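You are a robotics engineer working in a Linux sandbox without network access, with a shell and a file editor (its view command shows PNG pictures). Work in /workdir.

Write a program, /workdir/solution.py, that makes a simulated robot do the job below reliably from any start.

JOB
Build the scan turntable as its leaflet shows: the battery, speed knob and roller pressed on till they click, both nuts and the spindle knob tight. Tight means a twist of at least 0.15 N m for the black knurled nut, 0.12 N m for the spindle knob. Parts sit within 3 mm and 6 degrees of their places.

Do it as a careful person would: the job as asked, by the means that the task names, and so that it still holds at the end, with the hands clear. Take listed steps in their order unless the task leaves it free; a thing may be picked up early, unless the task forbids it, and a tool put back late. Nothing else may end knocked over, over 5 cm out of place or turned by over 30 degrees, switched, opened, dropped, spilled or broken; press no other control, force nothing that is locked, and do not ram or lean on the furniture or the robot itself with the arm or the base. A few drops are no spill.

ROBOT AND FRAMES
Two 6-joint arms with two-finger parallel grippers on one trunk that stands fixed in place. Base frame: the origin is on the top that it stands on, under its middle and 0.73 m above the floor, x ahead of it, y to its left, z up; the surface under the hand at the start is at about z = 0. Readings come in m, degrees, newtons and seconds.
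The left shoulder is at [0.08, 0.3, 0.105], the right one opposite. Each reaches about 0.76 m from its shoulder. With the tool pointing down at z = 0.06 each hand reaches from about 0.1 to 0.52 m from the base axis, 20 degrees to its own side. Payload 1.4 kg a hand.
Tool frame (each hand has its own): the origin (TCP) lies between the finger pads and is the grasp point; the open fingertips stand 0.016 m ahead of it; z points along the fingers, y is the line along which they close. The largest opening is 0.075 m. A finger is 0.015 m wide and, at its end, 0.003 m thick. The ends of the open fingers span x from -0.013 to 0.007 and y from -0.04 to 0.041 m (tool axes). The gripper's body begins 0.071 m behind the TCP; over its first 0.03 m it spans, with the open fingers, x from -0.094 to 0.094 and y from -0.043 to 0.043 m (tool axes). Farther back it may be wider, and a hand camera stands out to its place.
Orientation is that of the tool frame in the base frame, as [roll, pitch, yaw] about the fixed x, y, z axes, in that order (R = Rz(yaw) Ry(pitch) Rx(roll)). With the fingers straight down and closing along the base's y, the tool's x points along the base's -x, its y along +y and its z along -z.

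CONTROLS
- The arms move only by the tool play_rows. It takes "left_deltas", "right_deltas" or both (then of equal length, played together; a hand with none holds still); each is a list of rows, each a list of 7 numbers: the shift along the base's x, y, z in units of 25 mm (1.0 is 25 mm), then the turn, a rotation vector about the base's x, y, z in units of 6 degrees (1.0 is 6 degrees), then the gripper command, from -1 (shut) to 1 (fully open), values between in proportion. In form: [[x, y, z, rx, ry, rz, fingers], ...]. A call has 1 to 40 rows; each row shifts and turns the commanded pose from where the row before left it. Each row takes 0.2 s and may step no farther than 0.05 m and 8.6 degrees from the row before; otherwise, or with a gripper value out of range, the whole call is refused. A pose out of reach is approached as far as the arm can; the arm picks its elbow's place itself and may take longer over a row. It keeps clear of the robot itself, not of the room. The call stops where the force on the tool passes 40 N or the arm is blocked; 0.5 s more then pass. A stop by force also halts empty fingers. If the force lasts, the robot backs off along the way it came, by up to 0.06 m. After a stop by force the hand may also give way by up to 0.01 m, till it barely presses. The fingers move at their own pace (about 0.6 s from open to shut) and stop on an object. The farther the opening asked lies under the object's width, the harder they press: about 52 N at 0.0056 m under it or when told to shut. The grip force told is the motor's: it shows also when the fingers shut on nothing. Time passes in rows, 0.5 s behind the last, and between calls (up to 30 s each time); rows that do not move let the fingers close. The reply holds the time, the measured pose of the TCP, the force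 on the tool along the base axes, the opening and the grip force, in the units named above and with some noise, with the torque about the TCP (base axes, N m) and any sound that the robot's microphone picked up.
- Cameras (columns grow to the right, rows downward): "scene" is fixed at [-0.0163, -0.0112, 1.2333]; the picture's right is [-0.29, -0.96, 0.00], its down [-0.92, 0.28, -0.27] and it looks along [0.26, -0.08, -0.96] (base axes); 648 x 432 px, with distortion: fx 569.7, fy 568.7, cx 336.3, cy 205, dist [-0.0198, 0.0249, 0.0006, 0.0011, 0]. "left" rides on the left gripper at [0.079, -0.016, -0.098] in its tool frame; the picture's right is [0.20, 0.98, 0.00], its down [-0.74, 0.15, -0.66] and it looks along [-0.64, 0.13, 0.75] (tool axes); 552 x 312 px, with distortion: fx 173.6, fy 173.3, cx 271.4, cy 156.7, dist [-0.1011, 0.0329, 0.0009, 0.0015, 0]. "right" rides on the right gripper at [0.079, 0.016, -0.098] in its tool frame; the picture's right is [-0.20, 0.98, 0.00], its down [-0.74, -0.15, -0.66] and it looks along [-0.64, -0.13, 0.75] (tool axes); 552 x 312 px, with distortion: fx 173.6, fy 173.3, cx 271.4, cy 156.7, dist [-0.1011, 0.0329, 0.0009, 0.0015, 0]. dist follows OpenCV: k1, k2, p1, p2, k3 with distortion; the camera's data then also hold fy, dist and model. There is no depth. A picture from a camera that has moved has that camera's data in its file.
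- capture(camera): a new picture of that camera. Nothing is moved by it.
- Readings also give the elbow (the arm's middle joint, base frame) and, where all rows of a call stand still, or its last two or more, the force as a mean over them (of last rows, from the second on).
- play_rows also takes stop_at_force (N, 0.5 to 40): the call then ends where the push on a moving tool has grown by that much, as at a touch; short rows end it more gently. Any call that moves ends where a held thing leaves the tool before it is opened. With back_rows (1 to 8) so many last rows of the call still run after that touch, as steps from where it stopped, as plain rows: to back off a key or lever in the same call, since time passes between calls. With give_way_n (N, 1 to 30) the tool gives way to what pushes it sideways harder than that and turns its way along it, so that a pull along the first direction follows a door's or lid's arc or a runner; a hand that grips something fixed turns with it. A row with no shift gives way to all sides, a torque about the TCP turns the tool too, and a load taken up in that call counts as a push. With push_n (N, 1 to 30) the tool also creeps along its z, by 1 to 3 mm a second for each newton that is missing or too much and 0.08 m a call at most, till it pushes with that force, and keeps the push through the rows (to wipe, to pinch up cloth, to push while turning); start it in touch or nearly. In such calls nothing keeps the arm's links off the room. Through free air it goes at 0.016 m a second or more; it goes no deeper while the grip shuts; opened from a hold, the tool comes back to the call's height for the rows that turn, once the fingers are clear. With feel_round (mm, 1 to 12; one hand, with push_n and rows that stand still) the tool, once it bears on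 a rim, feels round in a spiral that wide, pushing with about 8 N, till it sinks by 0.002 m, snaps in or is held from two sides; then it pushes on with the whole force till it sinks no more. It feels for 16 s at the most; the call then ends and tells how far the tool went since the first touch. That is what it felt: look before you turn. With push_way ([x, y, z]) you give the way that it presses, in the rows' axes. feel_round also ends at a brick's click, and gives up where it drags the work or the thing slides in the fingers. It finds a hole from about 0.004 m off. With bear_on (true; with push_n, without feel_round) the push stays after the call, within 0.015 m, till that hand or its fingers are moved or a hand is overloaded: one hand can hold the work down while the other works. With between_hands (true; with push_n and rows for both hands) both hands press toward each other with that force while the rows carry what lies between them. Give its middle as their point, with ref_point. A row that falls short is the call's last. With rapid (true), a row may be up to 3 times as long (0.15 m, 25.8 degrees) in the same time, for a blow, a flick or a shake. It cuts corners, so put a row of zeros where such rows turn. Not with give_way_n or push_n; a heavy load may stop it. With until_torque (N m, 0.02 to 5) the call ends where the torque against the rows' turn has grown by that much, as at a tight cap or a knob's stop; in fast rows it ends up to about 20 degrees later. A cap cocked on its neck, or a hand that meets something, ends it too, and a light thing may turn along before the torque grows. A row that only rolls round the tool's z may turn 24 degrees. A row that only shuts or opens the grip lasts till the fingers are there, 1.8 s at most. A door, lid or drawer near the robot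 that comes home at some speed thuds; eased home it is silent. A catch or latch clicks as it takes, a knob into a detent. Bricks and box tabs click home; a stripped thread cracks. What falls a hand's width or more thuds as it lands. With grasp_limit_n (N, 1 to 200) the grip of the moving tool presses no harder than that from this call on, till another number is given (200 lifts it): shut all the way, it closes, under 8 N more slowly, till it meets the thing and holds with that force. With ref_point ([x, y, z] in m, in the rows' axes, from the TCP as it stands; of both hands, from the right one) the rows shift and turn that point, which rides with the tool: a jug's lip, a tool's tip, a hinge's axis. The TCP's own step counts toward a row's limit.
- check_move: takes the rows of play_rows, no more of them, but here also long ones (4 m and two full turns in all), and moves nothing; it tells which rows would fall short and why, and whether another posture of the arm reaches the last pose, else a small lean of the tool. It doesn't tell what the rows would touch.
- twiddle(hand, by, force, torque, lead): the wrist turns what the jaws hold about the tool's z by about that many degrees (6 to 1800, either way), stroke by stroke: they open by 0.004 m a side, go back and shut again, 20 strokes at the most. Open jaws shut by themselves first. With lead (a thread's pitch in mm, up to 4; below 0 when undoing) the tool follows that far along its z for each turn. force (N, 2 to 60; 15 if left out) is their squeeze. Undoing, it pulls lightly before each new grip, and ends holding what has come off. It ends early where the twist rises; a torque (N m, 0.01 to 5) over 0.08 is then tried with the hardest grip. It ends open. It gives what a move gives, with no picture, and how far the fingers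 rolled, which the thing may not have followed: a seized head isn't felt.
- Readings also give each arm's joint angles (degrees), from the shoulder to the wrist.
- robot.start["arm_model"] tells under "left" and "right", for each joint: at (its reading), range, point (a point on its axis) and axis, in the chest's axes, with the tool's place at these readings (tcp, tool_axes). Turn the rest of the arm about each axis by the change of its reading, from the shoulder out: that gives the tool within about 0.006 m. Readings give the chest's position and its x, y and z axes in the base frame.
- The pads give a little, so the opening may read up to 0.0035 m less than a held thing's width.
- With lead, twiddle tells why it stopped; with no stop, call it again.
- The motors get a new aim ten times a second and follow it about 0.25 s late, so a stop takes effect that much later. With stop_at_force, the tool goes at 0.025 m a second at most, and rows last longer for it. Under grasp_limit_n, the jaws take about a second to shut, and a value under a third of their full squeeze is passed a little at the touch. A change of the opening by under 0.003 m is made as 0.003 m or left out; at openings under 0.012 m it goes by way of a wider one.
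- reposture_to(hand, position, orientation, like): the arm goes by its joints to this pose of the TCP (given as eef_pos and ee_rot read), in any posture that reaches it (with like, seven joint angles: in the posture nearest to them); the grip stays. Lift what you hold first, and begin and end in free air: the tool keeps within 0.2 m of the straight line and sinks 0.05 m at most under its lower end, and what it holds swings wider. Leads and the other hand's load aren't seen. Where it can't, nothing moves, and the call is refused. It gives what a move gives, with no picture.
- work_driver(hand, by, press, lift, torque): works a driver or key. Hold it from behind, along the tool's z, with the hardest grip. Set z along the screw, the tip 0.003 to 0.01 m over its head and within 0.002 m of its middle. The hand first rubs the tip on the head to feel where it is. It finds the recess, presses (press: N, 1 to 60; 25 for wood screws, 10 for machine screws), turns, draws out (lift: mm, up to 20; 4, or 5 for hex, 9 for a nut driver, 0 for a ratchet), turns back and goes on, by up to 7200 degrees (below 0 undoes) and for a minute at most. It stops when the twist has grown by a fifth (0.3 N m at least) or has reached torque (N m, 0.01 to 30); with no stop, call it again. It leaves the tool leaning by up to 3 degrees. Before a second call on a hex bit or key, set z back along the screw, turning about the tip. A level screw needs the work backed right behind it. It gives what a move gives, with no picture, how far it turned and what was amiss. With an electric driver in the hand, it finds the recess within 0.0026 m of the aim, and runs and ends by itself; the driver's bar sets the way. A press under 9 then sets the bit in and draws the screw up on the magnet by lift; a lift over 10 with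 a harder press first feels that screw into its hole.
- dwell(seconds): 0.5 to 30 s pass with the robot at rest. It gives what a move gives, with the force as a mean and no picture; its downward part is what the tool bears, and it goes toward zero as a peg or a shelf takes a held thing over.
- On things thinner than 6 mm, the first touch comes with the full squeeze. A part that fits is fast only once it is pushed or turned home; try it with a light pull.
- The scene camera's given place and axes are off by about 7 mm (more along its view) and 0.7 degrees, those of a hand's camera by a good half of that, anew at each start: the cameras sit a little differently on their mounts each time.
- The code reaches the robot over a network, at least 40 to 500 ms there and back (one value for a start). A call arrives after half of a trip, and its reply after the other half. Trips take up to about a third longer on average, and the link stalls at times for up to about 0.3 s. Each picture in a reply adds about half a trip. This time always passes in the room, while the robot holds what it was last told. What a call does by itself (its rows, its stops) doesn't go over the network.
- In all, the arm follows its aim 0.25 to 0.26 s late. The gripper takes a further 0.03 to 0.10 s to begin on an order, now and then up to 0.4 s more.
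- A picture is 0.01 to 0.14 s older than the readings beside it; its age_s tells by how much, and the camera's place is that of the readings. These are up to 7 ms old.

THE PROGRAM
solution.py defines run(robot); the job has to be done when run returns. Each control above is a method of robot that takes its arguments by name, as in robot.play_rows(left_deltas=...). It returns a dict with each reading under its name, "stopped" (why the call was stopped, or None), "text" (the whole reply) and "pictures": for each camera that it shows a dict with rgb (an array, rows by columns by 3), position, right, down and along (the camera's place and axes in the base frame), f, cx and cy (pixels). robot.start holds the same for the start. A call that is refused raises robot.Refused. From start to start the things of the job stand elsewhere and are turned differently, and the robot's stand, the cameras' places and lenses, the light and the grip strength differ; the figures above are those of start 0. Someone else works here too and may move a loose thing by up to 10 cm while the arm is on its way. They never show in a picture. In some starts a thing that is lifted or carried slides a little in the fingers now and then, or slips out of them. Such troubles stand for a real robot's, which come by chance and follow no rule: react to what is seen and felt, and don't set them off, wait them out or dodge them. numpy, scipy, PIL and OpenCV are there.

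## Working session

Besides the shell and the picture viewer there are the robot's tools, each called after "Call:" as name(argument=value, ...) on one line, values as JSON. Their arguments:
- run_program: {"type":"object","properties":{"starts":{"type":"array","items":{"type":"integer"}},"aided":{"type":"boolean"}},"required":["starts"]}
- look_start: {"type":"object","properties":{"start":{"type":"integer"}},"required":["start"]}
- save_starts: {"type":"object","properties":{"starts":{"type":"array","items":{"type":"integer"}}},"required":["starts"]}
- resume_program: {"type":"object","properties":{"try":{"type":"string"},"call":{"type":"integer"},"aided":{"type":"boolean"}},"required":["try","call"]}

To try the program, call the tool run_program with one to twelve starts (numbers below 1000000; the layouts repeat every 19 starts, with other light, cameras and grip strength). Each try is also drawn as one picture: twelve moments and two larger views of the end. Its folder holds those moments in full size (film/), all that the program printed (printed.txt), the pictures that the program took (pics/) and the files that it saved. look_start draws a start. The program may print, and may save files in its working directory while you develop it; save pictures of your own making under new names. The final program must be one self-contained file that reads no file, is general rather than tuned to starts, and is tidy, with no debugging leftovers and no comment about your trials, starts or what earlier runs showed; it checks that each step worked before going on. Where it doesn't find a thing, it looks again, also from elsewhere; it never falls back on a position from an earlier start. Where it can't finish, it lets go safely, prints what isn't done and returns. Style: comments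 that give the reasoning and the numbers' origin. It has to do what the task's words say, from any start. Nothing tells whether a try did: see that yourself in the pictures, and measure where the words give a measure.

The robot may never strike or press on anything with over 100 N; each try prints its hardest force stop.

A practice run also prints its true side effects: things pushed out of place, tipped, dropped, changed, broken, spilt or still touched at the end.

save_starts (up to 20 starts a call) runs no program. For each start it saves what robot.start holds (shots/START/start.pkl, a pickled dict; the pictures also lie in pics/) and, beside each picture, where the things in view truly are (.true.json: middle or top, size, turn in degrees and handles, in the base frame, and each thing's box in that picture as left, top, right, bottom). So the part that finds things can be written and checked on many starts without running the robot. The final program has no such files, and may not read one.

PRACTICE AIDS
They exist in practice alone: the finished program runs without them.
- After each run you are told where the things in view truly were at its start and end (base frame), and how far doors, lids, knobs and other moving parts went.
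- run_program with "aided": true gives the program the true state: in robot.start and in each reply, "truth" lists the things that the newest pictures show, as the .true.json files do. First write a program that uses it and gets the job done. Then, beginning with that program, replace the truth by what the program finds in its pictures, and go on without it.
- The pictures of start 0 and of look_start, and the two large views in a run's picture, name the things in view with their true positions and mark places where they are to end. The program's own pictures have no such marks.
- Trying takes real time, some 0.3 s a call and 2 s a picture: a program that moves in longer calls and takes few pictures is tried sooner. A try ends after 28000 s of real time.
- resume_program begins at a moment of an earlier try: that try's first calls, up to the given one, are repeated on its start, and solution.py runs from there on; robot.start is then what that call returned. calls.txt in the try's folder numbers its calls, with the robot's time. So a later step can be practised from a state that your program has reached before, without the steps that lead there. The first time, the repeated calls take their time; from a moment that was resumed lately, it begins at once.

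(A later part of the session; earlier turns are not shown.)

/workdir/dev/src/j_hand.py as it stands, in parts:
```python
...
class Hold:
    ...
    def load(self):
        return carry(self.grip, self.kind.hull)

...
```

```bash
cd /workdir/dev; cat src/i_plan.py src/j_hand.py
```

```text
# ---------------------------------------------------------------------------
# Choosing the arm and the grip.  A grip is a yaw and a tilt of the tool in the part's frame; the
# tilt is about the line along which the fingers close, and lets the arm reach farther.
# ---------------------------------------------------------------------------

YAWS = np.arange(0, 360, 15)
TILTS = np.array([-10, 0, 6, 12, 18, 24, 30, 36, 45, 54])
PINCH = np.array([1, 0, 11]) * MM  # The middle of the pads' ends, 5 mm behind the fingertips.
TIP_BALLS = 40                     # So many of the hand's balls fill the fingers' ends.
SPARE = 18 * MM                    # The fingers come down this much wider open than a part is.


def grip_pose(kind, yaw, tilt):
    rotation = about(2, yaw * DEG) @ about(1, -tilt * DEG) @ TOOL_DOWN
    return pose(kind.level * UP - rotation @ PINCH, rotation)


def headroom(kind, place):
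    """The rise from a grip that brings the fingertips 12 mm above the part."""
    return carry(place, kind.hull)[:, 2].max() - carry(place, kind.level * UP[None])[0, 2] + 17 * MM


def tool_costs(arm, terrain, tools, opening, rise):
    """How awkward each pose of the tool is; infinite where it, or the pose `rise` above it, won't do."""
    low, high = arm.link.inverse(tools), arm.link.inverse(raised(tools, rise))
    room = np.minimum(arm.link.room(low), arm.link.room(high))
    # With a nearly straight elbow the arm is too soft and too vague; near 140 degrees it meets itself.
    fine = (room > 3 * DEG) & (low[..., 2] > 25 * DEG) & (high[..., 2] > 20 * DEG)
    costs = np.full(fine.shape, np.inf)
    if fine.any():
        clear = arm.clearances(terrain, low[fine], min(opening, WIDEST))
        tips, rest = clear[:, :TIP_BALLS].min(1), clear[:, TIP_BALLS:].min(1)
        lean = np.pi - lean_of(tools[fine])
        cost = (np.exp(-tips / (3 * MM)) + 3 * np.exp(-rest / (6 * MM)) + 2 * np.exp(-room[fine] / (8 * DEG))
                + ((lean - 10 * DEG) / (22 * DEG)) ** 2 + np.exp((low[fine][:, 2] - 138 * DEG) / (5 * DEG)))
        costs[fine] = np.where((tips > -1 * MM) & (rest > 3 * MM), cost, np.inf)
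    return costs


def grip_costs(arm, terrain, kind, place, rise=None, spare=SPARE):
    """Costs of all grips (by tilt and yaw) on a part at this place."""
    tools = place @ grip_pose(kind, *np.meshgrid(YAWS, TILTS))
    return tool_costs(arm, terrain, tools, max(kind.grips.values()) + spare, rise or headroom(kind, place))


def place_costs(arm, terrain, step, place):
    costs = grip_costs(arm, terrain, step.kind, place, step.top - step.seat + 10 * MM, 8 * MM)
    if step.finish == 'screw':
        # A thread takes few strokes only if the hand has room to turn both ways.
        fine = np.isfinite(costs)
        strokes = sum(np.logical_and.accumulate([np.roll(fine, way * i, 1) for i in range(1, 6)]).sum(0) for way in (-1, 1))
        costs = np.where(strokes >= 3, costs + 8 / np.maximum(strokes, 1), np.inf)
    return costs


def carry_costs(kind, here, there):
    """Costs of taking a part between two places, by its turn on the way, the tilt and the grip's yaw."""
    allowed = np.where(np.isin(YAWS, list(kind.grips)), 0, np.inf)
    return np.array([here + allowed + np.roll(there, -i, 1) for i in range(len(YAWS))])


def bare_spots(terrain, kind, near, base):
    """Spots between the robot and the leaflet where a part can stand well clear of all else, nearest first."""
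    spots = [np.array([x, y, 0]) for x in np.arange(0.18, 0.47, 0.035) for y in np.arange(-0.42, 0.3, 0.035)]
    spots = [spot for spot in spots if spot[1] < base[1, 3] + 0.3 and terrain.is_bare(spot, kind.radius + 0.018)]
    return sorted(spots, key=lambda spot: length(spot - near))


class Move:
    """Taking a part by a grip and turning it by `turn`: to its place, or to a `spot` on the table
    from which a better grip or the other arm can take it there."""

    def __init__(self, arm, part, costs, spot=None, extra=0.0):
        self.arm, self.part, self.spot, self.costs = arm, part, spot, costs + extra
        self.choose()

    def choose(self):
        turn_index, *self.index = np.unravel_index(np.argmin(self.costs), self.costs.shape)
        tilt, yaw = TILTS[self.index[0]], YAWS[self.index[1]]
        self.cost, self.turn = self.costs.min(), YAWS[turn_index] * DEG
        self.grip, self.width = grip_pose(self.part.shape, yaw, tilt), self.part.shape.grips.get(yaw)

    def rule_out(self, other):
        """Drops the grip of another move, which the robot won't make."""
        if self.arm is other.arm and self.part is other.part:
            self.costs[:, other.index[0], other.index[1]] = np.inf


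def plan_move(table, arms, step, variety):
    """The best next move for a step.  `variety` adds random costs, so that a retry goes another way."""
    kind, place = step.kind, table.base @ table.place(step)
    parts = [part for part in table.loose if part.shape is kind]
    if not parts:
        raise Setback(f'no loose {kind.name} is in sight')
    noise = lambda: variety * RANDOM.random((len(TILTS), len(YAWS))) + variety * RANDOM.random()
    terrains = {arm: table.terrain(arm) for arm in arms}
    ends = {arm: place_costs(arm, terrains[arm], step, place) + noise() for arm in arms}
    picks = {(arm, part): grip_costs(arm, terrains[arm], kind, part.pose) + noise() for arm in arms for part in parts}
    same = np.where(YAWS % kind.period == 0, 0, np.inf)[:, None, None]
    moves = [Move(arm, part, carry_costs(kind, costs, ends[arm]) + same) for (arm, part), costs in picks.items()]
    detour = 2.5  # What setting a part down and taking it again costs by itself.
    if min(move.cost for move in moves) > 2 + detour:
        for spot in bare_spots(terrains[arms[0]], kind, place[:3, 3] * [0.7, 0.7, 0], table.base)[:40:2]:
            there = {arm: grip_costs(arm, terrains[arm], kind, pose(spot)) for arm in arms}
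            onward = np.array([min((carry_costs(kind, np.roll(there[arm], -i, 1), ends[arm]) + same).min() for arm in arms)
                               for i in range(len(YAWS))])
            moves += [Move(arm, part, carry_costs(kind, costs, there[arm]) + onward[:, None, None], spot, detour)
                      for (arm, part), costs in picks.items()]
    for _ in range(60):
        best = min(moves, key=lambda move: move.cost)
        if not np.isfinite(best.cost):
            break
        if best.arm.admits(best.part.pose @ best.grip, best.width + SPARE):
            return best
        for move in moves:
            move.rule_out(best)
        for move in moves:
            move.choose()
    raise Setback(f'no grip takes the {kind.name} to its place')


# ---------------------------------------------------------------------------
# Holding, inserting and tightening a part.
# ---------------------------------------------------------------------------

class Hold:
    """A part between the fingers; `grip` is its pose in the tool frame."""

    def __init__(self, arm, part):
        self.arm, self.kind, self.width = arm, part.shape, arm.opening
        self.grip = inverse(arm.tool) @ part.pose
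        self.grip[1, 3] -= carry(self.grip, self.kind.level * UP[None])[0, 1]  # The fingers have centred it.

    @property
    def thing(self):
        return Thing(self.kind, self.arm.tool @ self.grip)

    @property
    def load(self):
        return carry(self.grip, self.kind.hull)

    @property
    def lost(self):
        return self.arm.opening < self.width - 4 * MM

    def see(self, view, others):
        """Measures how the part sits in the fingers now.  It can slide along the pads and pivot between them."""
        tool, guess = self.arm.tool, self.thing.pose
        axes, arm = tool[:3, :3], guess[:3, 3] - carry(tool, PINCH[None])[0]
        fit = Fit(view, self.kind, guess, spread(np.array([1, 0.4, 1]) * MM, np.array([0.7, 1.5, 0.8]) * DEG, axes, arm), others)
        m0 = fit.match  # DEV
        if fit.match < 0.8:
            doubt = spread(np.array([3, 0.5, 4]) * MM, np.array([1.5, 7, 2]) * DEG, axes, arm)
            slid = search_fit(view, self.kind, guess, doubt, others)
            fit = slid if slid.match > fit.match + 0.08 else fit
        note('held', kind=self.kind, cam=view.pose, tool=tool, w=self.arm.opening, pose=fit.pose, guess=guess, match=fit.match, m0=m0)  # DEV
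        if fit.match < 0.3 or self.lost:
            raise Setback(f'the {self.kind.name} is not in the fingers as it was')
        self.grip = inverse(tool) @ fit.pose


class Insertion:
    """Brings a held part from above its place into it.

    The fits are tighter than the arm is exact, the pins have flat tops, and friction stops the arm
    from sliding under load.  So the part is set on lightly, and lifted and set on elsewhere if it
    did not go in.  `errors` are guesses of how far the part truly is from where it is reckoned; each
    miss makes some of them less likely, and the next try goes where most of the rest agree."""

    PUSH = 11 * MM  # A command this far below the part presses it with 4 to 10 N.

    def __init__(self, table, hold, step, turn):
        self.table, self.hold, self.arm, self.step, self.turn = table, hold, hold.arm, step, turn
        self.drift = np.zeros(2)  # How far the part lands from where it is sent.
        self.arm.sounds = ''
        self.arm.learn()
        sight = self.look()
        # A single camera is least sure along its line of sight; one guess in four is a wild one.
        draws = RANDOM.normal(size=(3000, 4)) * RANDOM.choice([1, 1, 1, 2.2], (3000, 1))
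        self.errors = 0.45 * MM * draws[:, :3] + 1.2 * MM * draws[:, 3:] * sight
        self.odds = np.full(len(draws), 1 / len(draws))

    def look(self):
        """Measures the part and its seat in one picture; gives the line of sight in the seat's frame."""
        view = self.arm.look()
        self.hold.see(view, [self.table.build])
        self.seat = self.table.sight_base(view, self.step, self.hold.thing) @ self.table.place(self.step, self.turn)
        tool = self.tool_for(np.zeros(2), self.step.seat)
        joints = self.arm.link.inverse(np.array([tool, self.tool_for(np.zeros(2), self.step.top + 5 * MM)]))
        if not np.all(self.arm.reaches(joints, 0)) or self.arm.clearances(
                self.table.terrain(self.arm), joints[0], self.arm.opening).min() < -1.5 * MM:
            raise Setback(f'the {self.hold.kind.name} cannot be fitted as it is held')
        return unit(self.seat[:3, :3].T @ (view.eye - self.hold.thing.pose[:3, 3]))

    def tool_for(self, spot, height, lean=np.zeros(3)):
        """The tool's pose that sets the part's foot this far off the seat's middle and above the table."""
        return self.seat @ pose([*(spot - self.drift), height - self.step.seat], turn(lean)) @ inverse(self.hold.grip)

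    def where(self):
        """The foot's offset from the seat's middle, and its height above the table, as reckoned."""
        return (inverse(self.seat) @ self.hold.thing.pose)[:3, 3] + self.step.seat * UP

    @property
    def height(self):
        return self.where()[2] + self.odds @ self.errors[:, 2]

    @property
    def clicked(self):
        return 'snap' in self.arm.sounds

    def peck(self, spot, depth, trust):
        """Lifts the part and lowers it at a spot.  A little swing to the side in between makes every
        joint come from the same side each time, so that the drift repeats and can be allowed for."""
        over = self.tool_for(spot, self.step.top + 5 * MM)
        over = raised(over, max(0.0, self.arm.sent[2, 3] - over[2, 3]))
        side = 2 * MM * self.arm.link.frames(self.arm.joints)[2][1]
        lift = raised(self.arm.sent, over[2, 3] - self.arm.sent[2, 3])
        self.arm.slide(lift, shifted(over, side), over, self.tool_for(spot, depth), step=5 * MM)
        self.drift += trust * (self.where()[:2] - spot)
        note('peck', spot=spot, at=self.where(), h=self.height, F=self.arm.force, up=self.arm.held_up, depth=depth)  # DEV

    def chances(self, spots, play):
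        """For each spot and each guess, the chance that the part goes in there."""
        return 0.9 / (1 + (length(spots[..., None, :] + self.errors[:, :2]) / play) ** 4)

    def best_spot(self):
        spots = -RANDOM.choice(self.errors[:, :2], 200, p=self.odds)
        return spots[np.argmax(self.chances(spots, self.step.play + 0.3 * MM) @ self.odds)]

    def missed(self, at):
        """Most misses end on the rim, and so tell the error in height; some wedge higher or lower."""
        on_rim = np.exp(-0.5 * ((at[2] + self.errors[:, 2] - self.step.rim) / (0.6 * MM)) ** 2) + 0.03
        self.odds *= (1 - self.chances(at[:2], self.step.play)) * on_rim
        self.odds /= self.odds.sum()

    def rock(self, spot):
        """Wobbles the part under the push, to free it where it has wedged."""
        depth = self.where()[2] - self.PUSH
        ways = [np.array([np.cos(a), np.sin(a)]) for a in np.arange(9) * np.pi / 4]
        tools = [self.tool_for(spot + 1.5 * MM * way, depth, 2 * DEG * np.array([-way[1], way[0], 0])) for way in ways]
        self.arm.slide(*tools, self.tool_for(spot, depth))

    def sink(self, goal):
        """Lowers a part that has gone in; tells whether it came down to this height."""
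        spot, rocks = self.where()[:2], 0
        for _ in range(14):
            if self.arm.held_up < 0.6 * self.PUSH:
                self.arm.slide(self.tool_for(spot, self.where()[2] - 1.2 * self.PUSH), step=4 * MM)
            elif self.height > goal + 1.5 * MM and rocks < 3 and not self.clicked:
                self.rock(spot)
                rocks += 1
            else:
                break
            note('sink', at=self.where(), h=self.height, F=self.arm.force, up=self.arm.held_up, rocks=rocks)  # DEV
        return self.height < goal + 3 * MM

    def press(self, idle):
        """Presses till the catch clicks.  The catches take some 16 N; at 28 N the fingers slide."""
        for _ in range(4):
            push = self.arm.force[2] - idle
            if self.clicked or push > 22:
                break
            further = min(25 * MM, (24 - push) * max(self.arm.held_up, 5 * MM) / max(push, 3))
            deeper = raised(self.arm.sent, -further)
            self.arm.slide(deeper, deeper, deeper, step=4 * MM)
            note('press', at=self.where(), h=self.height, F=self.arm.force, up=self.arm.held_up, snap=self.clicked)  # DEV
        return self.clicked or self.height < self.step.seat + 0.5 * MM

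    def run(self):
        step = self.step
        self.peck(np.zeros(2), step.top + 4 * MM, 0.8)  # In the air, to learn the drift.
        idle = self.arm.force[2]
        if step.finish == 'screw':
            # A thread takes a nut in by only 3 mm; to tell that, its top is felt first.
            self.peck(4 * MM * (self.seat[:3, :3].T @ self.arm.tool[:3, 1])[:2], step.rim - self.PUSH, 0.3)
            self.missed(self.where())
        entry = 1.7 * MM if step.finish == 'screw' else min(3.5 * MM, (step.rim - step.seat) / 2)
        for count in range(1, 31):
            self.peck(self.best_spot(), step.rim - self.PUSH, 0.35)
            landed = self.where()
            if self.clicked:
                return
            if self.height < step.rim - entry:
                if step.finish == 'screw':
                    return
                if step.finish == 'click' and self.sink(step.seat + 3 * MM) and self.press(idle):
                    return
                if step.finish is None and self.sink(step.seat):
                    return
            else:
                self.missed(landed)
            if count % 4 == 0:
                # The part may have shifted in the fingers, or the base on the table.
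                self.arm.slide(raised(self.arm.sent, self.arm.held_up + step.top + 6 * MM - self.where()[2]))
                self.look()
                self.odds = self.odds ** 0.7 / (self.odds ** 0.7).sum()
        raise Setback(f'the {self.hold.kind.name} does not go into its place')


def tighten(table, hold, step, turn):
    """Screws down a part that sits on its thread, by strokes about the thread's axis.  The tool
    mostly leans, so the robot's own twiddling, which turns about the tool's axis, would not do."""
    arm, kind = hold.arm, hold.kind
    pitch, tight = 1 * MM, 0.27  # N m: well over the 0.15 asked for, as the reading is good to 0.06.
    start = inverse(table.base) @ hold.thing.pose
    depth = start[2, 3]

    def tools(base, angles, height):
        """The tool's poses with the part turned by these angles from how it was set on."""
        return base @ standing(*table.place(step)[:2, 3], turn + angles, height) @ inverse(hold.grip)

    angles = np.arange(70, -71, -5) * DEG
    base = table.sight_base(arm.look(), step, hold.thing)
    fine = np.isfinite(tool_costs(arm, table.terrain(arm), tools(base, angles, step.seat), hold.width + 10 * MM, 8 * MM))
    middle = len(angles) // 2
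    first = middle + 1 - np.logical_and.accumulate(fine[middle::-1]).sum()
    angles = angles[first:middle + np.logical_and.accumulate(fine[middle:]).sum()]
    if len(angles) < 6:
        raise Setback(f'there is no room to turn the {kind.name}')
    stroke, turned, idle = angles[middle - first:], 0.0, []
    for count in itertools.count(1):
        height = max(step.seat, depth - pitch * turned / (2 * np.pi))
        arm.span = 0.0
        path = arm.link.inverse(tools(base, stroke, height - 2 * MM))
        stop = arm.attempt([arm.goal, *path], 0.8, until_torque=0.2)
        twist = lambda: arm.torque[2] - np.clip(np.median(idle or [0.1]), 0, 0.3)
        reached = wrapped(yaw_of(inverse(base) @ hold.thing.pose) - turn)
        note('stroke', stop=stop, T=arm.torque[2], F=arm.force, reached=reached, at=(inverse(base @ table.place(step)) @ hold.thing.pose)[:3, 3], w=arm.opening)  # DEV
        if hold.lost:
            raise Setback(f'the {kind.name} is not on its thread')
        if stop or twist() > 0.1:
            # Near the end the twist grows by 0.012 N m a degree.
            for angle in np.arange(reached - 4 * DEG, max(angles[-1], reached - 30 * DEG), -4 * DEG):
                if twist() < tight:
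                    arm.slide(tools(base, angle, height - 1 * MM))
                    note('creep', T=arm.torque[2], angle=angle)  # DEV
            if twist() >= tight:
                return
        else:
            idle.append(arm.torque[2])
        turned += stroke[0] - reached
        if turned > 10 * 2 * np.pi or count > 80:  # The threads have about six turns.
            raise Setback(f'the {kind.name} does not get tight')
        arm.span, stroke = hold.width + 10 * MM, angles
        back = np.r_[reached, angles[angles > reached][::-1]]
        arm.follow([arm.goal, *arm.link.inverse(tools(base, back, height))], 0.8)
        arm.learn()
        if count % 5 == 0:
            base = table.sight_base(arm.look(), step, Thing(kind, table.base @ table.place(step)))
```

```bash
cd /workdir/dev; cat src/k_job.py y1.py rec.py mock.py lib.py
```

```text
# ---------------------------------------------------------------------------
# The job.
# ---------------------------------------------------------------------------

OVER_PARTS = 0.085  # With the TCP this high, the fingers pass over any loose part, wherever it is.


class Job:
    def __init__(self, robot):
        self.robot, self.arms = robot, [Arm(robot, side) for side in ('left', 'right')]
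        self.table = self.hold = None
        self.done = 0

    def travel(self, arm, goal):
        """Takes an arm to these joint angles, with the other one parked."""
        for other in self.arms:
            if other is not arm:
                self.park(other)
        self.cross(arm, goal)

    def cross(self, arm, goal):
        if not arm.reaches(goal, 0):
            raise Setback(f'the {arm.side} arm cannot reach there')
        terrain = self.table.terrain(arm)
        loaded = self.hold and self.hold.arm is arm
        way, lack = arm.route(terrain, goal, self.hold.load) if loaded else arm.route(terrain, goal, floor=OVER_PARTS)
        if lack > 3 * MM: say('route lacks', round(lack * 1e3))  # DEV
        if lack > 0.02:
            raise Setback(f'the {arm.side} arm has no clear way')
        arm.follow(way, 0.8 if loaded else 1.0)

    def park(self, arm):
        if length(arm.goal - PARKED) > 5 * DEG:
            self.cross(arm, PARKED)

    def calibrate(self):
        """Has each hand look at the base from the postures that tell most about the arm's errors."""
        calibration = Calibration(self.arms, self.table.base)
        for arm in self.arms:
            seen = 0
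            for _ in range(14):
                # Until the first pictures are in, the hand may be 2 cm from where it is reckoned.
                distances, margin = ((0.25, 0.29, 0.33), 0.03) if seen < 2 else ((0.18, 0.23, 0.29), 0.015)
                target = raised(self.table.base, 0.02)[:3, 3]
                terrain = self.table.terrain(arm, [block((0, 600), (-700, 700), (0, 55))])
                postures, cameras = arm.vantages(terrain, target, distances, margin)
                steep = RANDOM.permutation(postures[unit(cameras[:, :3, 3] - target)[:, 2] > 0.5])
                self.travel(arm, max(steep[:60], key=lambda joints: calibration.gain(arm, joints)))
                seen += calibration.learn(arm.look())
                self.table.base = calibration.base()
                if seen == 8:
                    break
            else:
                raise Setback(f'the {arm.side} hand does not recognise the base')

    def pick(self, move):
        arm, part, kind = move.arm, move.part, move.part.shape
        arm.span = min(WIDEST, move.width + SPARE)
        self.travel(arm, arm.link.inverse(raised(part.pose @ move.grip, headroom(kind, part.pose))))
        arm.learn()
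        others, spin = self.table.around(part), 0.01 * DEG if kind.period == 15 else 3 * DEG
        doubt = spread(np.array([4, 4, 1.5]) * MM, [0.3 * DEG, 0.3 * DEG, spin])
        view = arm.look()
        fit = search_fit(view, kind, part.pose, doubt, others)
        note('hover', kind=kind, cam=view.pose, tool=arm.tool, w=arm.opening, pose=fit.pose, guess=part.pose, match=fit.match)  # DEV
        if fit.match < 0.5:
            self.table.loose.remove(part)
            raise Setback(f'the {kind.name} is not where it was seen')
        arm.slide(raised(fit.pose @ move.grip, 1 * MM))
        arm.settle(PINCH, 1.3 * MM)
        # The second view comes from another side, and so mends the first one's error in depth.
        view = arm.look()
        fit = Fit(view, kind, fit.pose, fit.doubt + spread(0.5 * MM, 0.2 * DEG), others)
        note('low', kind=kind, cam=view.pose, tool=arm.tool, w=arm.opening, pose=fit.pose, match=fit.match)  # DEV
        part.pose = fit.pose
        arm.set_fingers(0)
        # The pads give by up to 3.5 mm.
        if not -4.5 * MM < arm.opening - move.width < 2.5 * MM:
            arm.set_fingers(move.width + SPARE)
            raise Setback(f'the fingers did not close on the {kind.name}')
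        self.hold = Hold(arm, part)
        self.table.loose.remove(part)
        arm.rise(15 * MM)

    def bring(self, place):
        """Takes the held part to this pose."""
        self.travel(self.hold.arm, self.hold.arm.link.inverse(place @ inverse(self.hold.grip)))
        if self.hold.lost:
            raise Setback(f'the {self.hold.kind.name} slipped out')

    def let_go(self):
        hold, arm, self.hold = self.hold, self.hold.arm, None
        clear = headroom(hold.kind, hold.thing.pose)
        arm.relax()
        arm.set_fingers(hold.width + 12 * MM)
        arm.rise(clear)

    def set_down(self, place):
        arm = self.hold.arm
        self.bring(raised(place, 20 * MM))
        arm.learn()
        self.hold.see(arm.look(), [self.table.build])
        arm.slide(raised(place, 2 * MM) @ inverse(self.hold.grip))
        for _ in range(4):
            if arm.held_up < 4 * MM:
                arm.slide(raised(arm.sent, -4 * MM))
        stands = self.hold.thing.pose
        self.table.loose.append(Thing(self.hold.kind, standing(*stands[:2, 3], yaw_of(stands))))
        self.let_go()

    def inspect(self, arm, step, place):
        """Looks whether the part that the hand has just left sits in its place."""
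        view = arm.look()
        base = self.table.sight_base(view, step, Thing(step.kind, self.table.base @ place))
        doubt = spread(np.array([0.5, 0.5, 3]) * MM, 1.5 * DEG)
        fit = search_fit(view, step.kind, base @ place, doubt, [Thing(Assembly(self.table.fitted), base)])
        off = gap(fit.pose, base @ place)
        note('inspect', kind=step.kind, cam=view.pose, tool=arm.tool, w=arm.opening, pose=fit.pose, off=off, match=fit.match, count=fit.count, place=place)  # DEV
        return fit.pose if fit.match > 0.3 else None

    def fit(self, step, turn):
        hold = self.hold
        self.bring(raised(self.table.base @ self.table.place(step, turn), step.top - step.seat + 10 * MM))
        Insertion(self.table, hold, step, turn).run()
        if step.finish == 'screw':
            self.hold = None  # It must not be lifted any more.
            tighten(self.table, hold, step, turn)
            self.hold = hold
        self.let_go()
        place = self.table.place(step, turn)
        self.inspect(hold.arm, step, place)
        self.table.fitted.append(Thing(step.kind, place))

    def recover(self):
        """Sets down what is still held, and brings the hands clear."""
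        if self.hold and not self.hold.lost:
            arm, hold = self.hold.arm, self.hold
            arm.rise(self.hold.kind.height + 0.03)
            terrain = self.table.terrain(arm)
            for spot in bare_spots(terrain, hold.kind, hold.thing.pose[:3, 3], self.table.base):
                places = standing(*spot[:2], YAWS * DEG)
                costs = tool_costs(arm, terrain, places @ inverse(hold.grip), hold.width + 12 * MM, 0.025)
                if costs.min() < 6:
                    self.set_down(places[np.argmin(costs)])
                    break
        self.hold = None
        for arm in self.arms:
            if length(arm.goal - PARKED) > 5 * DEG:
                arm.relax()
                arm.set_fingers(max(arm.span, arm.opening + 10 * MM))
                arm.rise(0.03)
                self.park(arm)

    def work(self, step):
        setbacks = 0
        for _ in range(10):
            try:
                self.survey()
                move = plan_move(self.table, self.arms, step, 0.4 * setbacks)
                note('move', kind=step.kind, arm=move.arm.side, cost=move.cost, spot=move.spot, grip=move.grip, turn=move.turn, pose=move.part.pose)  # DEV
                self.pick(move)
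                if move.spot is None:
                    return self.fit(step, move.turn)
                self.set_down(pose(move.spot, about(2, move.turn)))
            except Setback as setback:
                print(f'Taking up the {step.kind.name} anew: {setback}.')
                note('setback', text=str(setback), tb=traceback.format_exc())  # DEV
                setbacks += 1
                self.recover()
        raise Setback(f'the {step.kind.name} could not be fitted')

    def run(self):
        for arm in self.arms:
            arm.follow([arm.lifted(arm.joints, 0.22), PARKED], 1.0)
        self.table = Table(self.find_base())
        self.calibrate()
        for step in STEPS:
            self.work(step)
            self.done += 1
        for arm in self.arms:
            self.park(arm)


def run(robot):
    Job(robot).run()
TNAME={'speed controller':CONTROLLER,'battery pack':BATTERY,'can motor':MOTOR,'speed knob':SPEED_KNOB,'drive roller':ROLLER,'idler wheel':IDLER,'drum wheel':DRUM,'ball post':POST,'motor bridge':BRIDGE,'black knurled nut':NUT,'scan platter':PLATTER,'spindle knob':SPINDLE_KNOB,'marker peg':PEG}
class DevJob(Job):
    """truth instead of the detector; a line of print for each step"""
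    def truth(s):
        for a in s.arms:
            if s.table: s.park(a)
        s.view=View(s.robot.capture(camera='scene')['pictures']['scene']); return s.robot.truth
    def find_base(s):
        b=[t for t in s.truth() if t['name']=='turntable base'][0]; return standing(*b['centre'][:2],np.radians(b['yaw']))
    def survey(s):
        T=s.truth(); note('truth',truth=T); T=[t for t in T if t['name'] in TNAME]
        v=s.view; s.view=None
        if not hasattr(s,'first'):
            im=v.rgb; P=v.on_plane(np.stack(np.meshgrid(np.arange(v.size[0]),np.arange(v.size[1])),-1),.012)
            m=(im[...,0]>im[...,2]*1.25)&(im[...,0]>im[...,1]*1.03)&(im[...,2]>.4*im[...,0])&(P[...,1]>-.62)&(P[...,1]<s.table.base[1,3])&(P[...,0]>.1)&(P[...,0]<.5)
            L,n=ndimage.label(ndimage.binary_opening(m,iterations=2))
            if n:
                p=P[L==1+np.argmax(np.bincount(L.ravel())[1:])]; p[:,2]=.016; s.table.clutter.append(p); note('rack',lo=p.min(0),hi=p.max(0))
        s.first=True; near=lambda t,L:any(length(np.subtract(t['centre'],u['centre']))<0.005 for u in L)
        # the scene's list is cut: kinds that it lacks come from the hands' lists
        if not hasattr(s,'extra'): s.extra=[]; s.used=[]
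        for l in [(0,0,s.robot.start)]+REC.log:
            for t in (l[2].get('truth') or []) if isinstance(l[2],dict) else []:
                if t['name'] in ('black knurled nut','spindle knob') and t['foot_top_z'][0]<0.02 and not near(t,s.used): s.used.append(t); T.append(t)
        b=inverse(s.table.base)
        T=[t for t in T if t['foot_top_z'][0]<0.02 and np.any(np.abs(carry(b,np.array([t['centre']]))[0,:2])>[.125,.07])]
        for t in T:
            k=TNAME[t['name']]; same=[o for o in s.table.loose if o.shape is k]
            if t['tilt']>5: s.table.clutter.append(carry(pose([*t['centre'][:2],0]),block((-25,25),(-25,25),(0,t['foot_top_z'][1]*1e3)))); continue
            if not any(length(o.pose[:2,3]-t['centre'][:2])<0.012 for o in same):
                gone=[o for o in same if length(o.pose[:2,3]-t['centre'][:2])<0.11 and not any(length(o.pose[:2,3]-u['centre'][:2])<0.012 for u in T)]
                if gone: s.table.loose.remove(gone[0]); say('moved',k.name)
                s.table.loose.append(Thing(k,standing(*t['centre'][:2],np.radians(t['yaw']))))
    def work(s,step):
        checkpoint(s); n=len(REC.notes); c=len(REC.log)
        try: super().work(step)
        finally: print(summary(step,REC.notes[n:],len(REC.log)-c,c+BASECALL))
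    def run(s):
        if not s.table: return super().run()
        for step in STEPS[s.done:LAST]: s.work(step); s.done+=1
        s.truth()
def summary(step,N,calls,c):
    g=lambda t:[n for n in N if n['tag']==t]; o='%d %s %s c%d p%d'%(c,step.kind.name[-6:],''.join(n['arm'][0] for n in g('move')),calls,len(g('peck'))-1)
    if g('sink'): o+=' r%d'%g('sink')[-1]['rocks']
    if step.finish=='click': o+=' snap' if g('press') and g('press')[-1]['snap'] else ' NOSNAP'
    if g('stroke'): o+=' s%d T%.2f'%(len(g('stroke')),(g('creep') or g('stroke'))[-1]['T'])
    if g('inspect'): i=g('inspect')[-1]; o+=' m%.2f z%.1f'%(i['match'],i['off'][2]*1e3)
    return o
LAST=99
def run(robot):
    s=restore() if STATE else DevJob(robot); s.robot=robot
    for a in s.arms: a.robot=robot
    s.run()


# ===== DEV ONLY =====
import pickle, time, traceback, base64, zlib
np.set_printoptions(precision=2,suppress=True,linewidth=200)
class Recorder:
    def __init__(s,robot): s._r=robot; s.start=robot.start; s.Refused=robot.Refused; s.log=[]; s.truth=robot.start.get('truth'); s.notes=[]; s.t=0
    def __getattr__(s,name):
        f=getattr(s._r,name)
        def call(**kw):
            t0=time.time()
            try: r=f(**kw)
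            except s.Refused as e: s.log.append((name,kw,('refused',str(e)),0)); raise
            q=dict(r); q['pictures']={k:{a:b for a,b in v.items() if a!='rgb'} for k,v in (r.get('pictures') or {}).items()}
            s.log.append((name,kw,q,time.time()-t0)); s.truth=r.get('truth') or s.truth; s.t=r.get('time_s',s.t)
            return r
        return call
    def dump(s): pickle.dump(dict(start=s.start,log=s.log,notes=s.notes),open('rec.pkl','wb'))
REC=None
def _plain(v):
    if isinstance(v,Shape): return getattr(v,'name','base')
    if isinstance(v,(list,tuple)): return [_plain(x) for x in v]
    return v.copy() if isinstance(v,np.ndarray) else v
def note(tag,**kw): REC.notes.append(dict(tag=tag,call=len(REC.log),**{k:_plain(v) for k,v in kw.items()}))
def say(*a): print('[%d %.0f]'%(len(REC.log),REC.t),*a)
_run=run
def run(robot):
    global REC
    REC=Recorder(robot); t0=time.time()
    try: _run(REC)
    except Exception: print(traceback.format_exc()[-700:])
    finally: REC.dump(); print('wall %.0f calls %d sim %.0f'%(time.time()-t0,len(REC.log),REC.t))
import io
def _named(): return {id(v):k for k,v in globals().items() if isinstance(v,type) and v.__module__==Recorder.__module__ or isinstance(v,Shape) or type(v).__name__=='Step'}
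def checkpoint(obj):
    names=_named()
    class P(pickle.Pickler):
        def persistent_id(s,o): return 'REC' if o is REC else names.get(id(o))
    f=io.BytesIO(); P(f,4).dump(obj); open('ck_%d.pkl'%(len(REC.log)+BASECALL),'wb').write(f.getvalue())
def restore():
    class U(pickle.Unpickler):
        def persistent_load(s,k): return globals()[k]
    return U(io.BytesIO(zlib.decompress(base64.b64decode(STATE)))).load()
"""kinematic stand-in with perfect sight, to catch crashes and planning gaps before a real run"""
import os; os.environ['OMP_NUM_THREADS']='1'; os.environ['OPENBLAS_NUM_THREADS']='1'
import sys,pickle,json,glob,numpy as np
sys.path.insert(0,'/workdir'); import importlib; S=importlib.import_module('solution')
class F:
    def __init__(s,view,shape,guess,doubt,*a,**k): s.pose,s.doubt,s.match,s.count=guess,doubt,.9,100
S.Fit=S.search_fit=F; S.Calibration.learn=lambda s,v:True; S.checkpoint=lambda o:0
G=dict(w=0,ins=None,turn=0)
def wrap(cls,name,before):
    f=getattr(cls,name)
    def g(s,*a,**k): before(s,*a); return f(s,*a,**k)
    setattr(cls,name,g)
def on_pick(s,move):
    G.update(w=move.width-.002,ins=None,turn=0); M.truth[:]=[t for t in M.truth if np.hypot(*(np.array(t['centre'][:2])-move.part.pose[:2,3]))>.01]
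wrap(S.Job,'pick',on_pick); wrap(S.Insertion,'run',lambda s:G.update(ins=s,n=0)); wrap(S.Insertion,'peck',lambda s,*a:G.update(n=G['n']+1)); wrap(S.Job,'let_go',lambda s:G.update(ins=None))
class Mock:
    Refused=ValueError
    def __init__(s,st):
        s.start=pickle.load(open(f'/workdir/shots/{st}/start.pkl','rb')); s.truth=[]
        for f in sorted(glob.glob(f'/workdir/shots/{st}/pics/*.true.json'))[::-1]: s.truth+=[t for t in json.load(open(f))['things'] if not any(t['centre']==u['centre'] for u in s.truth)]
        b=[t for t in s.truth if 'base' in t['name']][0]; s.r=dict(s.start); s.start['truth']=[]
        for n,k in S.TNAME.items():   # the lists are cut at 16: put what is missing on free spots
            for _ in range(sum(st.kind is k for st in S.STEPS)-sum(t['name']==n for t in s.truth)):
                p=max(([x,y] for x in np.arange(.15,.45,.03) for y in np.arange(-.5,.2,.03)),key=lambda p:min(np.hypot(p[0]-t['centre'][0],p[1]-t['centre'][1])-max(t['size'][:2])*.6 for t in s.truth))
                s.truth.append(dict(name=n,centre=p+[0],yaw=0,tilt=0,foot_top_z=[0,.02],size=[.02]*3))
        s.k={d:S.Arm(s,d) for d in('left','right')}; s.T={d:a.tool for d,a in s.k.items()}
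    def play_rows(s,**kw):
        s.r['heard']=None; s.r['stopped']=None
        for d in s.T:
            if d+'_deltas' not in kw: continue
            for row in kw[d+'_deltas']:
                st=np.array(row[:6])*np.repeat([.025,6*S.DEG],3); assert S.length(st[:3])<=.05 and S.length(st[3:])<=8.6*S.DEG,row
                s.T[d]=S.nudged(s.T[d],st); s.r[d+'_opening']=max(G['w'],(row[6]+1)/2*.075)
                if row[6]==-1 and 'until_torque' in kw: G['turn']-=st[5]
            T=s.T[d]; I=G['ins']; f=0
            if I:
                floor=I.step.rim if G['n']<3 else I.step.rim-.003 if I.step.finish=='screw' and not G['turn'] else I.step.seat
                pen=max(0,floor-(T@I.hold.grip)[2,3]); T=S.raised(T,pen); f=pen*600
                if f>16: s.r['heard']='snap'
            s.r[d+'_wrist_force']=[0,0,f]; s.r[d+'_ft_torque']=[0,0,.05+.5*(G['turn']>38)]
            s.r[d+'_eef_pos']=T[:3,3]; s.r[d+'_ee_rot']=S.Rotation.from_matrix(T[:3,:3]).as_euler('xyz',degrees=True); s.r[d+'_joint angles']=np.insert(np.degrees(s.k[d].motors.inverse(T)),2,0); s.__dict__.setdefault('M',{})[d]=T
        return dict(s.r,pictures={})
    def check_move(s,**k): return dict(text='')
    def capture(s,camera):
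        p=dict(s.start['pictures'][camera])
        if camera!='scene':
            C=s.M[camera]@s.k[camera].told_mount; p.update(position=C[:3,3],right=C[:3,0],down=C[:3,1],along=C[:3,2])
        return dict(pictures={camera:p},truth=s.truth)
if __name__=='__main__':
    os.chdir('/tmp'); S.SLACK=S.SLACK*0
    for st in sys.argv[1:]: print('== start',st); M=Mock(int(st)); S.run(M)
import os; os.environ['OMP_NUM_THREADS']='1'; os.environ['OPENBLAS_NUM_THREADS']='1'
import glob as _g, pickle, json, time, sys
for _f in sorted(_g.glob('/workdir/dev/src/*.py')): exec(compile(open(_f).read(),_f,'exec'))
from vw import load,mont,gam,zoom
np.set_printoptions(precision=2,suppress=True,linewidth=200)
def overlay(v,items,sc=3,pad=10,others=(),flip=True):
    im=cv2.resize(gam(v.rgb.astype(np.uint8)),None,fx=sc,fy=sc,interpolation=cv2.INTER_CUBIC); U=[]
    for (sh,pl),col in zip(items,itertools.cycle([(255,0,0),(0,255,255),(255,255,0)])):
        uv=v.edge_marks(sh,pl,others)[1]; U.append(uv)
        for u in uv: cv2.circle(im,tuple(((u+.5)*sc-.5).round().astype(int)),1,col,-1)
    uv=np.vstack(U)
    if len(uv) and pad is not None:
        lo=np.maximum((uv.min(0)-pad)*sc,0).astype(int); hi=((uv.max(0)+pad)*sc).astype(int); im=im[lo[1]:hi[1],lo[0]:hi[0]]
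    return im[::-1,::-1] if flip else im
def rec(run):
    d=sorted(_g.glob(f'/workdir/runs/{run}*/rec.pkl'))[0]; R=pickle.load(open(d,'rb')); R['dir']=os.path.dirname(d); return R
def pic_of(R,call):
    """picture of the given call (1-based)"""
    name,kw,r,_=R['log'][call-1]; cam=kw['camera']; p=dict(r['pictures'][cam])
    files=sorted((f for f in _g.glob(R['dir']+'/pics/*_%s.png'%cam) if not os.path.basename(f).startswith('000')),key=lambda f:int(os.path.basename(f).split('_')[0]))
    later=sum(l[0]=='capture' and l[1]['camera']==cam for l in R['log'][call:])
    p['rgb']=cv2.imread(files[-1-later])[:,:,::-1]; return p
def note(*a,**k): NOTES.append((a,k))
NOTES=[]
```

```bash
cd /workdir/dev; cat t37.py t38.py t41.py sh.py sv.py t35.py; ls /workdir/runs | tail -8; python -c "
import json,glob
for f in sorted(glob.glob('/workdir/shots/3/pics/*scene.true.json')):
    for t in json.load(open(f))['things']: print(t)
" | cut -c1-260
```

```text
"""colours of the parts' faces relative to the mat, from the scene pictures with truth"""
from t31 import *
import glob
def shots():
    for d in sorted(glob.glob('/workdir/shots/*'),key=lambda d:int(d.split('/')[-1])):
        st=int(d.split('/')[-1]); S=pickle.load(open(d+'/start.pkl','rb')); yield st,View(S['pictures']['scene']),json.load(open(d+'/pics/000_scene.true.json'))['things']
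def true_cam(v,T):
    T=[t for t in T if 'box' in t]
    P=[];U=[]
    for t in T:
        if t['name'] in TNAME and t['tilt']<3 and min(t['box'])>1 and t['box'][2]<645 and t['box'][3]<429: P.append(t); U.append([(t['box'][0]+t['box'][2])/2-.5,(t['box'][1]+t['box'][3])/2-.5])
    H=[carry(standing(*t['centre'][:2],np.radians(t['yaw'])),TNAME[t['name']].hull) for t in P]
    def f(x):
        v.pose=nudged(v.told,x*np.repeat([.007,.7*DEG],3)); return np.r_[(np.array([(v.project(h).min(0)+v.project(h).max(0))/2 for h in H])-U).ravel()/.5,x]
    r=least_squares(f,np.zeros(6),loss='cauchy'); f(r.x); return r
if __name__=='__main__':
  out={}; mats=[]
  for st,v,T in shots():
    r=true_cam(v,T); L=np.log(v.rgb+12); green=(L[...,1]-L[...,0]>.15)&(L[...,1]-L[...,2]>.0)&(L[...,1]-L[...,2]<.3); mat=np.median(L[green],0); mats.append(np.exp(mat)-12); t_=L-mat
    for t in T:
        if t['name'] not in TNAME or t['tilt']>3 or 'box' not in t: continue
        k=TNAME[t['name']]; pl=standing(*t['centre'][:2],np.radians(t['yaw'])); u=v.project(carry(pl,k.hull))
        if np.abs(np.r_[u.min(0),u.max(0)]-t['box']).max()>2.5: continue
        lab=np.zeros((432*4,648*4),np.uint8)
        for i,(s,p) in enumerate(zip(k.solids,k.pieces)):
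            for j,q in enumerate([p,p[p[:,2]>p[:,2].max()-1e-6]][:1 if isinstance(s,Ball) else 2]): cv2.fillConvexPoly(lab,cv2.convexHull(((v.project(carry(pl,q))+.5)*4-.5).round().astype(np.int32)),1+2*i+j)
        for l in np.unique(lab)[1:]:
            m=cv2.resize((lab==l).astype(np.float32),(648,432),interpolation=cv2.INTER_AREA); m=cv2.GaussianBlur(m,(0,0),.6)>.85
            if m.sum()>1: out.setdefault((k.name[-7:],k.solids[(l-1)//2].colour,'side' if l%2 else 'top'),[]).append(np.median(t_[m],0))
  print(np.percentile(mats,[0,50,100],axis=0).round())
  F=np.array([[1/3,1/3,1/3],[1,-1,0],[0,-1,1]])
  for k,c in out.items():
    c=np.array(c)@F.T
    if len(c)>4: print(*k,len(c),np.median(c,0),np.percentile(c,84,axis=0)/2-np.percentile(c,16,axis=0)/2)
from t37 import *
def show(v,F,sc=2,blind=None,cols=None):
    im=gam(v.rgb.astype(np.uint8))
    if blind is not None: im[blind>0]//=2
    im=cv2.resize(im,None,fx=sc,fy=sc,interpolation=cv2.INTER_CUBIC)
    for i,f in enumerate(F):
        u=(v.project(np.vstack(f.pieces))+.5)*sc; cv2.polylines(im,[cv2.convexHull(u.astype(np.int32))],True,(255,0,255),1)
        cv2.putText(im,'%s%.0f'%(getattr(f.shape,'name','x').replace('spindle ','S').split()[-1][:3],getattr(f,'quality',0)*100),(int(u[:,0].max()),int(u[:,1].min())+4),0,.42,cols[i] if cols else (255,255,0),1,cv2.LINE_AA)
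    return im
def fix(v,base):
    fit=search_fit(v,BASE,base,spread([7*MM,7*MM,10*MM],.7*DEG,v.told[:3,:3],base[:3,3]-v.eye)); v.pose=base@inverse(fit.pose)@v.told; return fit.match
def one(a):
    st,v,T=a; t0=time.time(); b=[t for t in T if 'base' in t['name']][0]; B=standing(*b['centre'][:2],np.radians(b['yaw'])); r=Rb(st); arms=[Arm(r,d) for d in('left','right')]
    g=find_base(Scan(v,MAST.pieces+[p for a in arms for p in a.pieces(True)])); e=gap(g,B) if g is not None else np.zeros(6)
    o='%d base %s %.0f m %s'%(st,(e[:2]*1e3).round(),np.degrees(e[5]),[round(float(m),2) for m,_ in NOTES[-1][1]['fits']]); t1=time.time()
    m=fix(v,B); tb=Table(B,arms); tb.chart(v); sc=tb.scan(v); tb.take_in(sc,KINDS,tb.is_ours); P=[p for k in KINDS for p in tb.parts(k)]; miss=[];E=[]
    for t in T:
        if t['name'] in TNAME:
            d=min([(length(p.pose[:2,3]-t['centre'][:2]),p.shape is TNAME[t['name']],p in P,p.shape.name) for p in tb.loose])
            u=v.project(np.array([t['centre']]))
            if d[0]<.015 and d[1] and d[2]: E.append(d[0])
            elif sc.view.shows(u)[0]: miss.append(t['name'][-5:]+('' if d[0]>.015 else '>'+d[3][-5:]))
    o+=' fix %.2f ok %d emax %.0f miss %s extra %d t %.0f %.0f'%(m,len(E),max(E)*1e3,miss,len(tb.loose)-len(P),t1-t0,time.time()-t1)
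    return o,show(v,tb.loose,1.2,sc.view.blind,[(255,255,0) if p in P else (255,0,0) for p in tb.loose])
if __name__=='__main__':
    import multiprocessing as mp
    A=[a for a in shots() if str(a[0]) in sys.argv[1:] or sys.argv[1]=='all']; ims=[]
    for o,im in mp.Pool(2).map(one,A): print(o); ims.append(im)
    mont(ims[:4],2)
from t38 import *
from sv import KIND
ims=[];L=[]
for run in sys.argv[1:]:
    R=rec(run); H=[n for n in R['notes'] if n['tag']=='hover']; o=[]
    for n in H:
        v=View(pic_of(R,n['call'])); v.pose=n['cam']
        for p in hand_pieces(n['w']): v.blank(carry(n['tool'],p),3)
        t0=time.time(); sc=Scan(v); w=lambda p:length(p[...,:2]-n['pose'][:2,3])<.12; F=likeliest([s for k in KINDS for s in sc.search(k,k.upright,w)])
        d=min([(length(f.pose[:2,3]-n['pose'][:2,3]),f.shape.name,f.quality) for f in F] or [(1,'',0)])
        o.append('%s:%s %.2f d%.0f'%(n['kind'][-4:],'' if d[1]==n['kind'] else d[1],d[2],d[0]*1e3))
        if d[2]<.7 or d[1]!=n['kind']: ims.append(show(v,F,.9,np.uint8(sc.mat==0)*0)); ims.append(cv2.resize(np.uint8(sc.mat[...,None]*[255,255,255]),None,fx=.45,fy=.45))
    print(run,o,time.time()-t0)
mont([np.hstack([a,cv2.resize(b,(250,a.shape[0]))]) for a,b in zip(ims[::2],ims[1::2])][:8],2)
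"""sh.py RUN FROM TO [tags] : notes in short"""
from lib import *
R=rec(sys.argv[1]); a,b=int(sys.argv[2]),int(sys.argv[3]); tags=sys.argv[4:]
np.set_printoptions(precision=1); mm=lambda v:np.asarray(v)*1e3
for n in R['notes']:
    t=n['tag']
    if not a<=n['call']<=b or t=='truth' or tags and t not in tags: continue
    if t=='move': o=(n['kind'],n['arm'],'%.1f'%n['cost'],n['spot'],'tilt %.0f'%(180-np.degrees(lean_of(n['grip']))),mm(n['pose'][:3,3]))
    elif t in('hover','low','held'): o=('%.2f'%n['match'],mm(n['pose'][:3,3]),'lean %.1f'%np.degrees(lean_of(n['pose'])))+(('d',mm(gap(n['pose'],n['guess'])[:3]),np.degrees(gap(n['pose'],n['guess'])[3:])) if 'guess' in n else ())+(('w %.1f'%mm(n['w']),) if t=='held' else ())
    elif t=='base': o=('%.2f'%n['match'],n['count'],mm(n['pose'][:3,3]),np.degrees(turn_vector(n['pose'][:3,:3])))
    elif t=='peck': o=(mm(n['spot']),mm(n['at']),'h %.1f'%mm(n['h']),n['F'])
    elif t in('sink','press'): o=(mm(n['at']),'h %.1f up %.1f'%(mm(n['h']),mm(n['up'])),n['F'],n.get('rocks',n.get('snap')))
    elif t=='stroke': o=(n['stop'] and n['stop'][:20],'T %.2f r %.0f'%(n['T'],np.degrees(n['reached'])),n['F'],mm(n['at']),'w %.1f'%mm(n['w']))
    elif t=='creep': o=('T %.2f %.0f'%(n['T'],np.degrees(n['angle'])),)
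    elif t=='inspect': o=('%.2f'%n['match'],n['count'],mm(n['off'][:3]),np.degrees(n['off'][3:]))
    elif t=='setback': o=(n['text'],)
    else: o=({k:v for k,v in n.items() if k not in('tag','call')},)
    print(n['call'],t,*o)
"""sv.py RUN call call ... : the pictures of these calls with their fits drawn in -> v/a.png"""
from lib import *
KIND={k.name:k for k in (s.kind for s in STEPS)}; KIND['base']=BASE
def tile(R,c,half=62,sc=3,draw=True):
    v=View(pic_of(R,c)); N=[n for n in R['notes'] if n['call']==c and 'cam' in n]; items=[]
    if not N: return cv2.resize(gam(v.rgb.astype(np.uint8))[::-1,::-1],(2*half*sc,half*sc))
    v.pose=N[0]['cam']
    for p in hand_pieces(N[0]['w']): v.blank(carry(N[0]['tool'],p),1)
    for n in N:
        if n['tag']!='base': items.insert(0,(KIND[n['kind']],n['pose']))
        else: items.append((Assembly(Thing(KIND[k],p) for k,p in n['fitted']),n['pose']))
    im=overlay(v,items,sc,None,flip=False) if draw else cv2.resize(gam(v.rgb.astype(np.uint8)),None,fx=sc,fy=sc,interpolation=cv2.INTER_CUBIC)
    u=(v.project(items[0][1][None,:3,3]+UP*.008)[0]*sc).astype(int); h=half*sc
    im=cv2.copyMakeBorder(im,h,h,h,h,0); return im[max(u[1],0):u[1]+2*h,max(u[0],0):u[0]+2*h][::-1,::-1]
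if __name__=='__main__':
    R=rec(sys.argv[1]); C=sys.argv[2:]
    mont([tile(R,abs(int(c)),draw=int(c)>0) for c in C],4,labels=C)
from lib import *
np.set_printoptions(precision=1)
for run in sys.argv[1:]:
    R=rec(run); print(run); N=R['notes']
    for i,n in enumerate(N):
        if n['tag']=='move':
            M=list(itertools.takewhile(lambda m:m['tag']!='move',N[i+1:])); g=lambda t:[m for m in M if m['tag']==t]
            if not g('held'): continue
            h=g('held')[0]; d=gap(h['pose'],h['guess']); A=h['tool'][:3,:3]; f=unit(A[:,0]*[1,1,0]); B=np.array([f,np.cross(UP,f),UP])
            hv,lo=g('hover')[0],g('low')[0]
            print(h['call'],n['kind'][-6:],n['arm'][0],'t%.0f'%(180-np.degrees(lean_of(n['grip']))),'m %.2f %.2f %.2f %.2f'%(hv['match'],lo['match'],h['m0'],h['match']),'low-hov',B@gap(lo['pose'],hv['pose'])[:3]*1e3,'z%.1f'%(lo['pose'][2,3]*1e3),'d',B@d[:3]*1e3,np.degrees(B@d[3:]),'p',len(g('peck'))-1,'rim',[round(p['at'][2]*1e3,1) for p in g('peck')[1:3]],'end',[round(p['at'][2]*1e3,1) for p in g('sink')[-1:]])
014_start3
015_start17
016_start17
017_start17
018_start5
019_start1
019_start6
019_start9
{'name': 'turntable base', 'centre': [0.355, -0.084, 0.048], 'size': [0.25, 0.14, 0.097], 'yaw': -92.0, 'tilt': 0, 'foot_top_z': [0.0, 0.097], 'box': [265, 121, 390, 189]}
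{'name': 'speed controller', 'centre': [0.102, -0.038, 0.016], 'size': [0.046, 0.036, 0.031], 'yaw': -68.0, 'tilt': 0, 'foot_top_z': [0.0, 0.031], 'box': [292, 266, 322, 293]}
{'name': 'can motor', 'centre': [0.188, 0.021, 0.02], 'size': [0.026, 0.026, 0.039], 'yaw': -149.0, 'tilt': 0, 'foot_top_z': [0.0, 0.039], 'box': [269, 228, 283, 244]}
{'name': 'idler wheel', 'centre': [0.437, 0.181, 0.006], 'size': [0.044, 0.044, 0.012], 'yaw': 63.0, 'tilt': 0, 'foot_top_z': [0.0, 0.012], 'box': [190, 112, 212, 134]}
{'name': 'drum wheel', 'centre': [0.187, 0.217, 0.011], 'size': [0.056, 0.056, 0.022], 'yaw': 169.0, 'tilt': 0, 'foot_top_z': [0.0, 0.022], 'box': [162, 225, 191, 254]}
{'name': 'ball post', 'centre': [0.161, -0.404, 0.026], 'size': [0.018, 0.018, 0.052], 'yaw': 99.0, 'tilt': 0, 'foot_top_z': [0.0, 0.052], 'box': [490, 234, 505, 249]}
{'name': 'ball post', 'centre': [0.244, 0.007, 0.026], 'size': [0.018, 0.018, 0.052], 'yaw': 56.0, 'tilt': 0, 'foot_top_z': [0.0, 0.052], 'box': [277, 198, 288, 213]}
{'name': 'ball post', 'centre': [0.228, -0.195, 0.026], 'size': [0.018, 0.018, 0.052], 'yaw': -5.0, 'tilt': 0, 'foot_top_z': [0.0, 0.052], 'box': [381, 203, 392, 218]}
{'name': 'motor bridge', 'centre': [0.456, 0.273, 0.005], 'size': [0.026, 0.11, 0.01], 'yaw': -48.0, 'tilt': 0, 'foot_top_z': [0.0, 0.01], 'box': [149, 98, 180, 139]}
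{'name': 'scan platter', 'centre': [0.406, -0.376, 0.011], 'size': [0.128, 0.128, 0.022], 'yaw': -87.0, 'tilt': 0, 'foot_top_z': [0.0, 0.022], 'box': [438, 103, 493, 144]}
{'name': 'marker peg', 'centre': [0.409, -0.241, 0.022], 'size': [0.016, 0.016, 0.044], 'yaw': -24.0, 'tilt': 0, 'foot_top_z': [0.0, 0.045], 'box': [400, 119, 409, 132]}
{'name': 'marker peg', 'centre': [0.265, -0.453, 0.022], 'size': [0.016, 0.016, 0.044], 'yaw': -73.0, 'tilt': 0, 'foot_top_z': [0.0, 0.045], 'box': [511, 183, 523, 195]}
{'name': 'battery pack', 'centre': [0.326, 0.128, 0.01], 'size': [0.052, 0.03, 0.02], 'yaw': -161.0, 'tilt': 0, 'foot_top_z': [0.0, 0.02], 'box': [212, 156, 235, 186]}
{'name': 'speed knob', 'centre': [0.172, -0.203, 0.008], 'size': [0.02, 0.02, 0.015], 'yaw': -141.0, 'tilt': 0, 'foot_top_z': [0.0, 0.015], 'box': [386, 235, 397, 246]}
{'name': 'drive roller', 'centre': [0.134, 0.156, 0.007], 'size': [0.016, 0.016, 0.013], 'yaw': 87.0, 'tilt': 0, 'foot_top_z': [0.0, 0.013], 'box': [202, 261, 212, 270]}
{'name': 'black knurled nut', 'centre': [0.269, 0.074, 0.008], 'size': [0.022, 0.022, 0.016], 'yaw': -20.0, 'tilt': 0, 'foot_top_z': [0.0, 0.016], 'box': [244, 192, 256, 203]}
```

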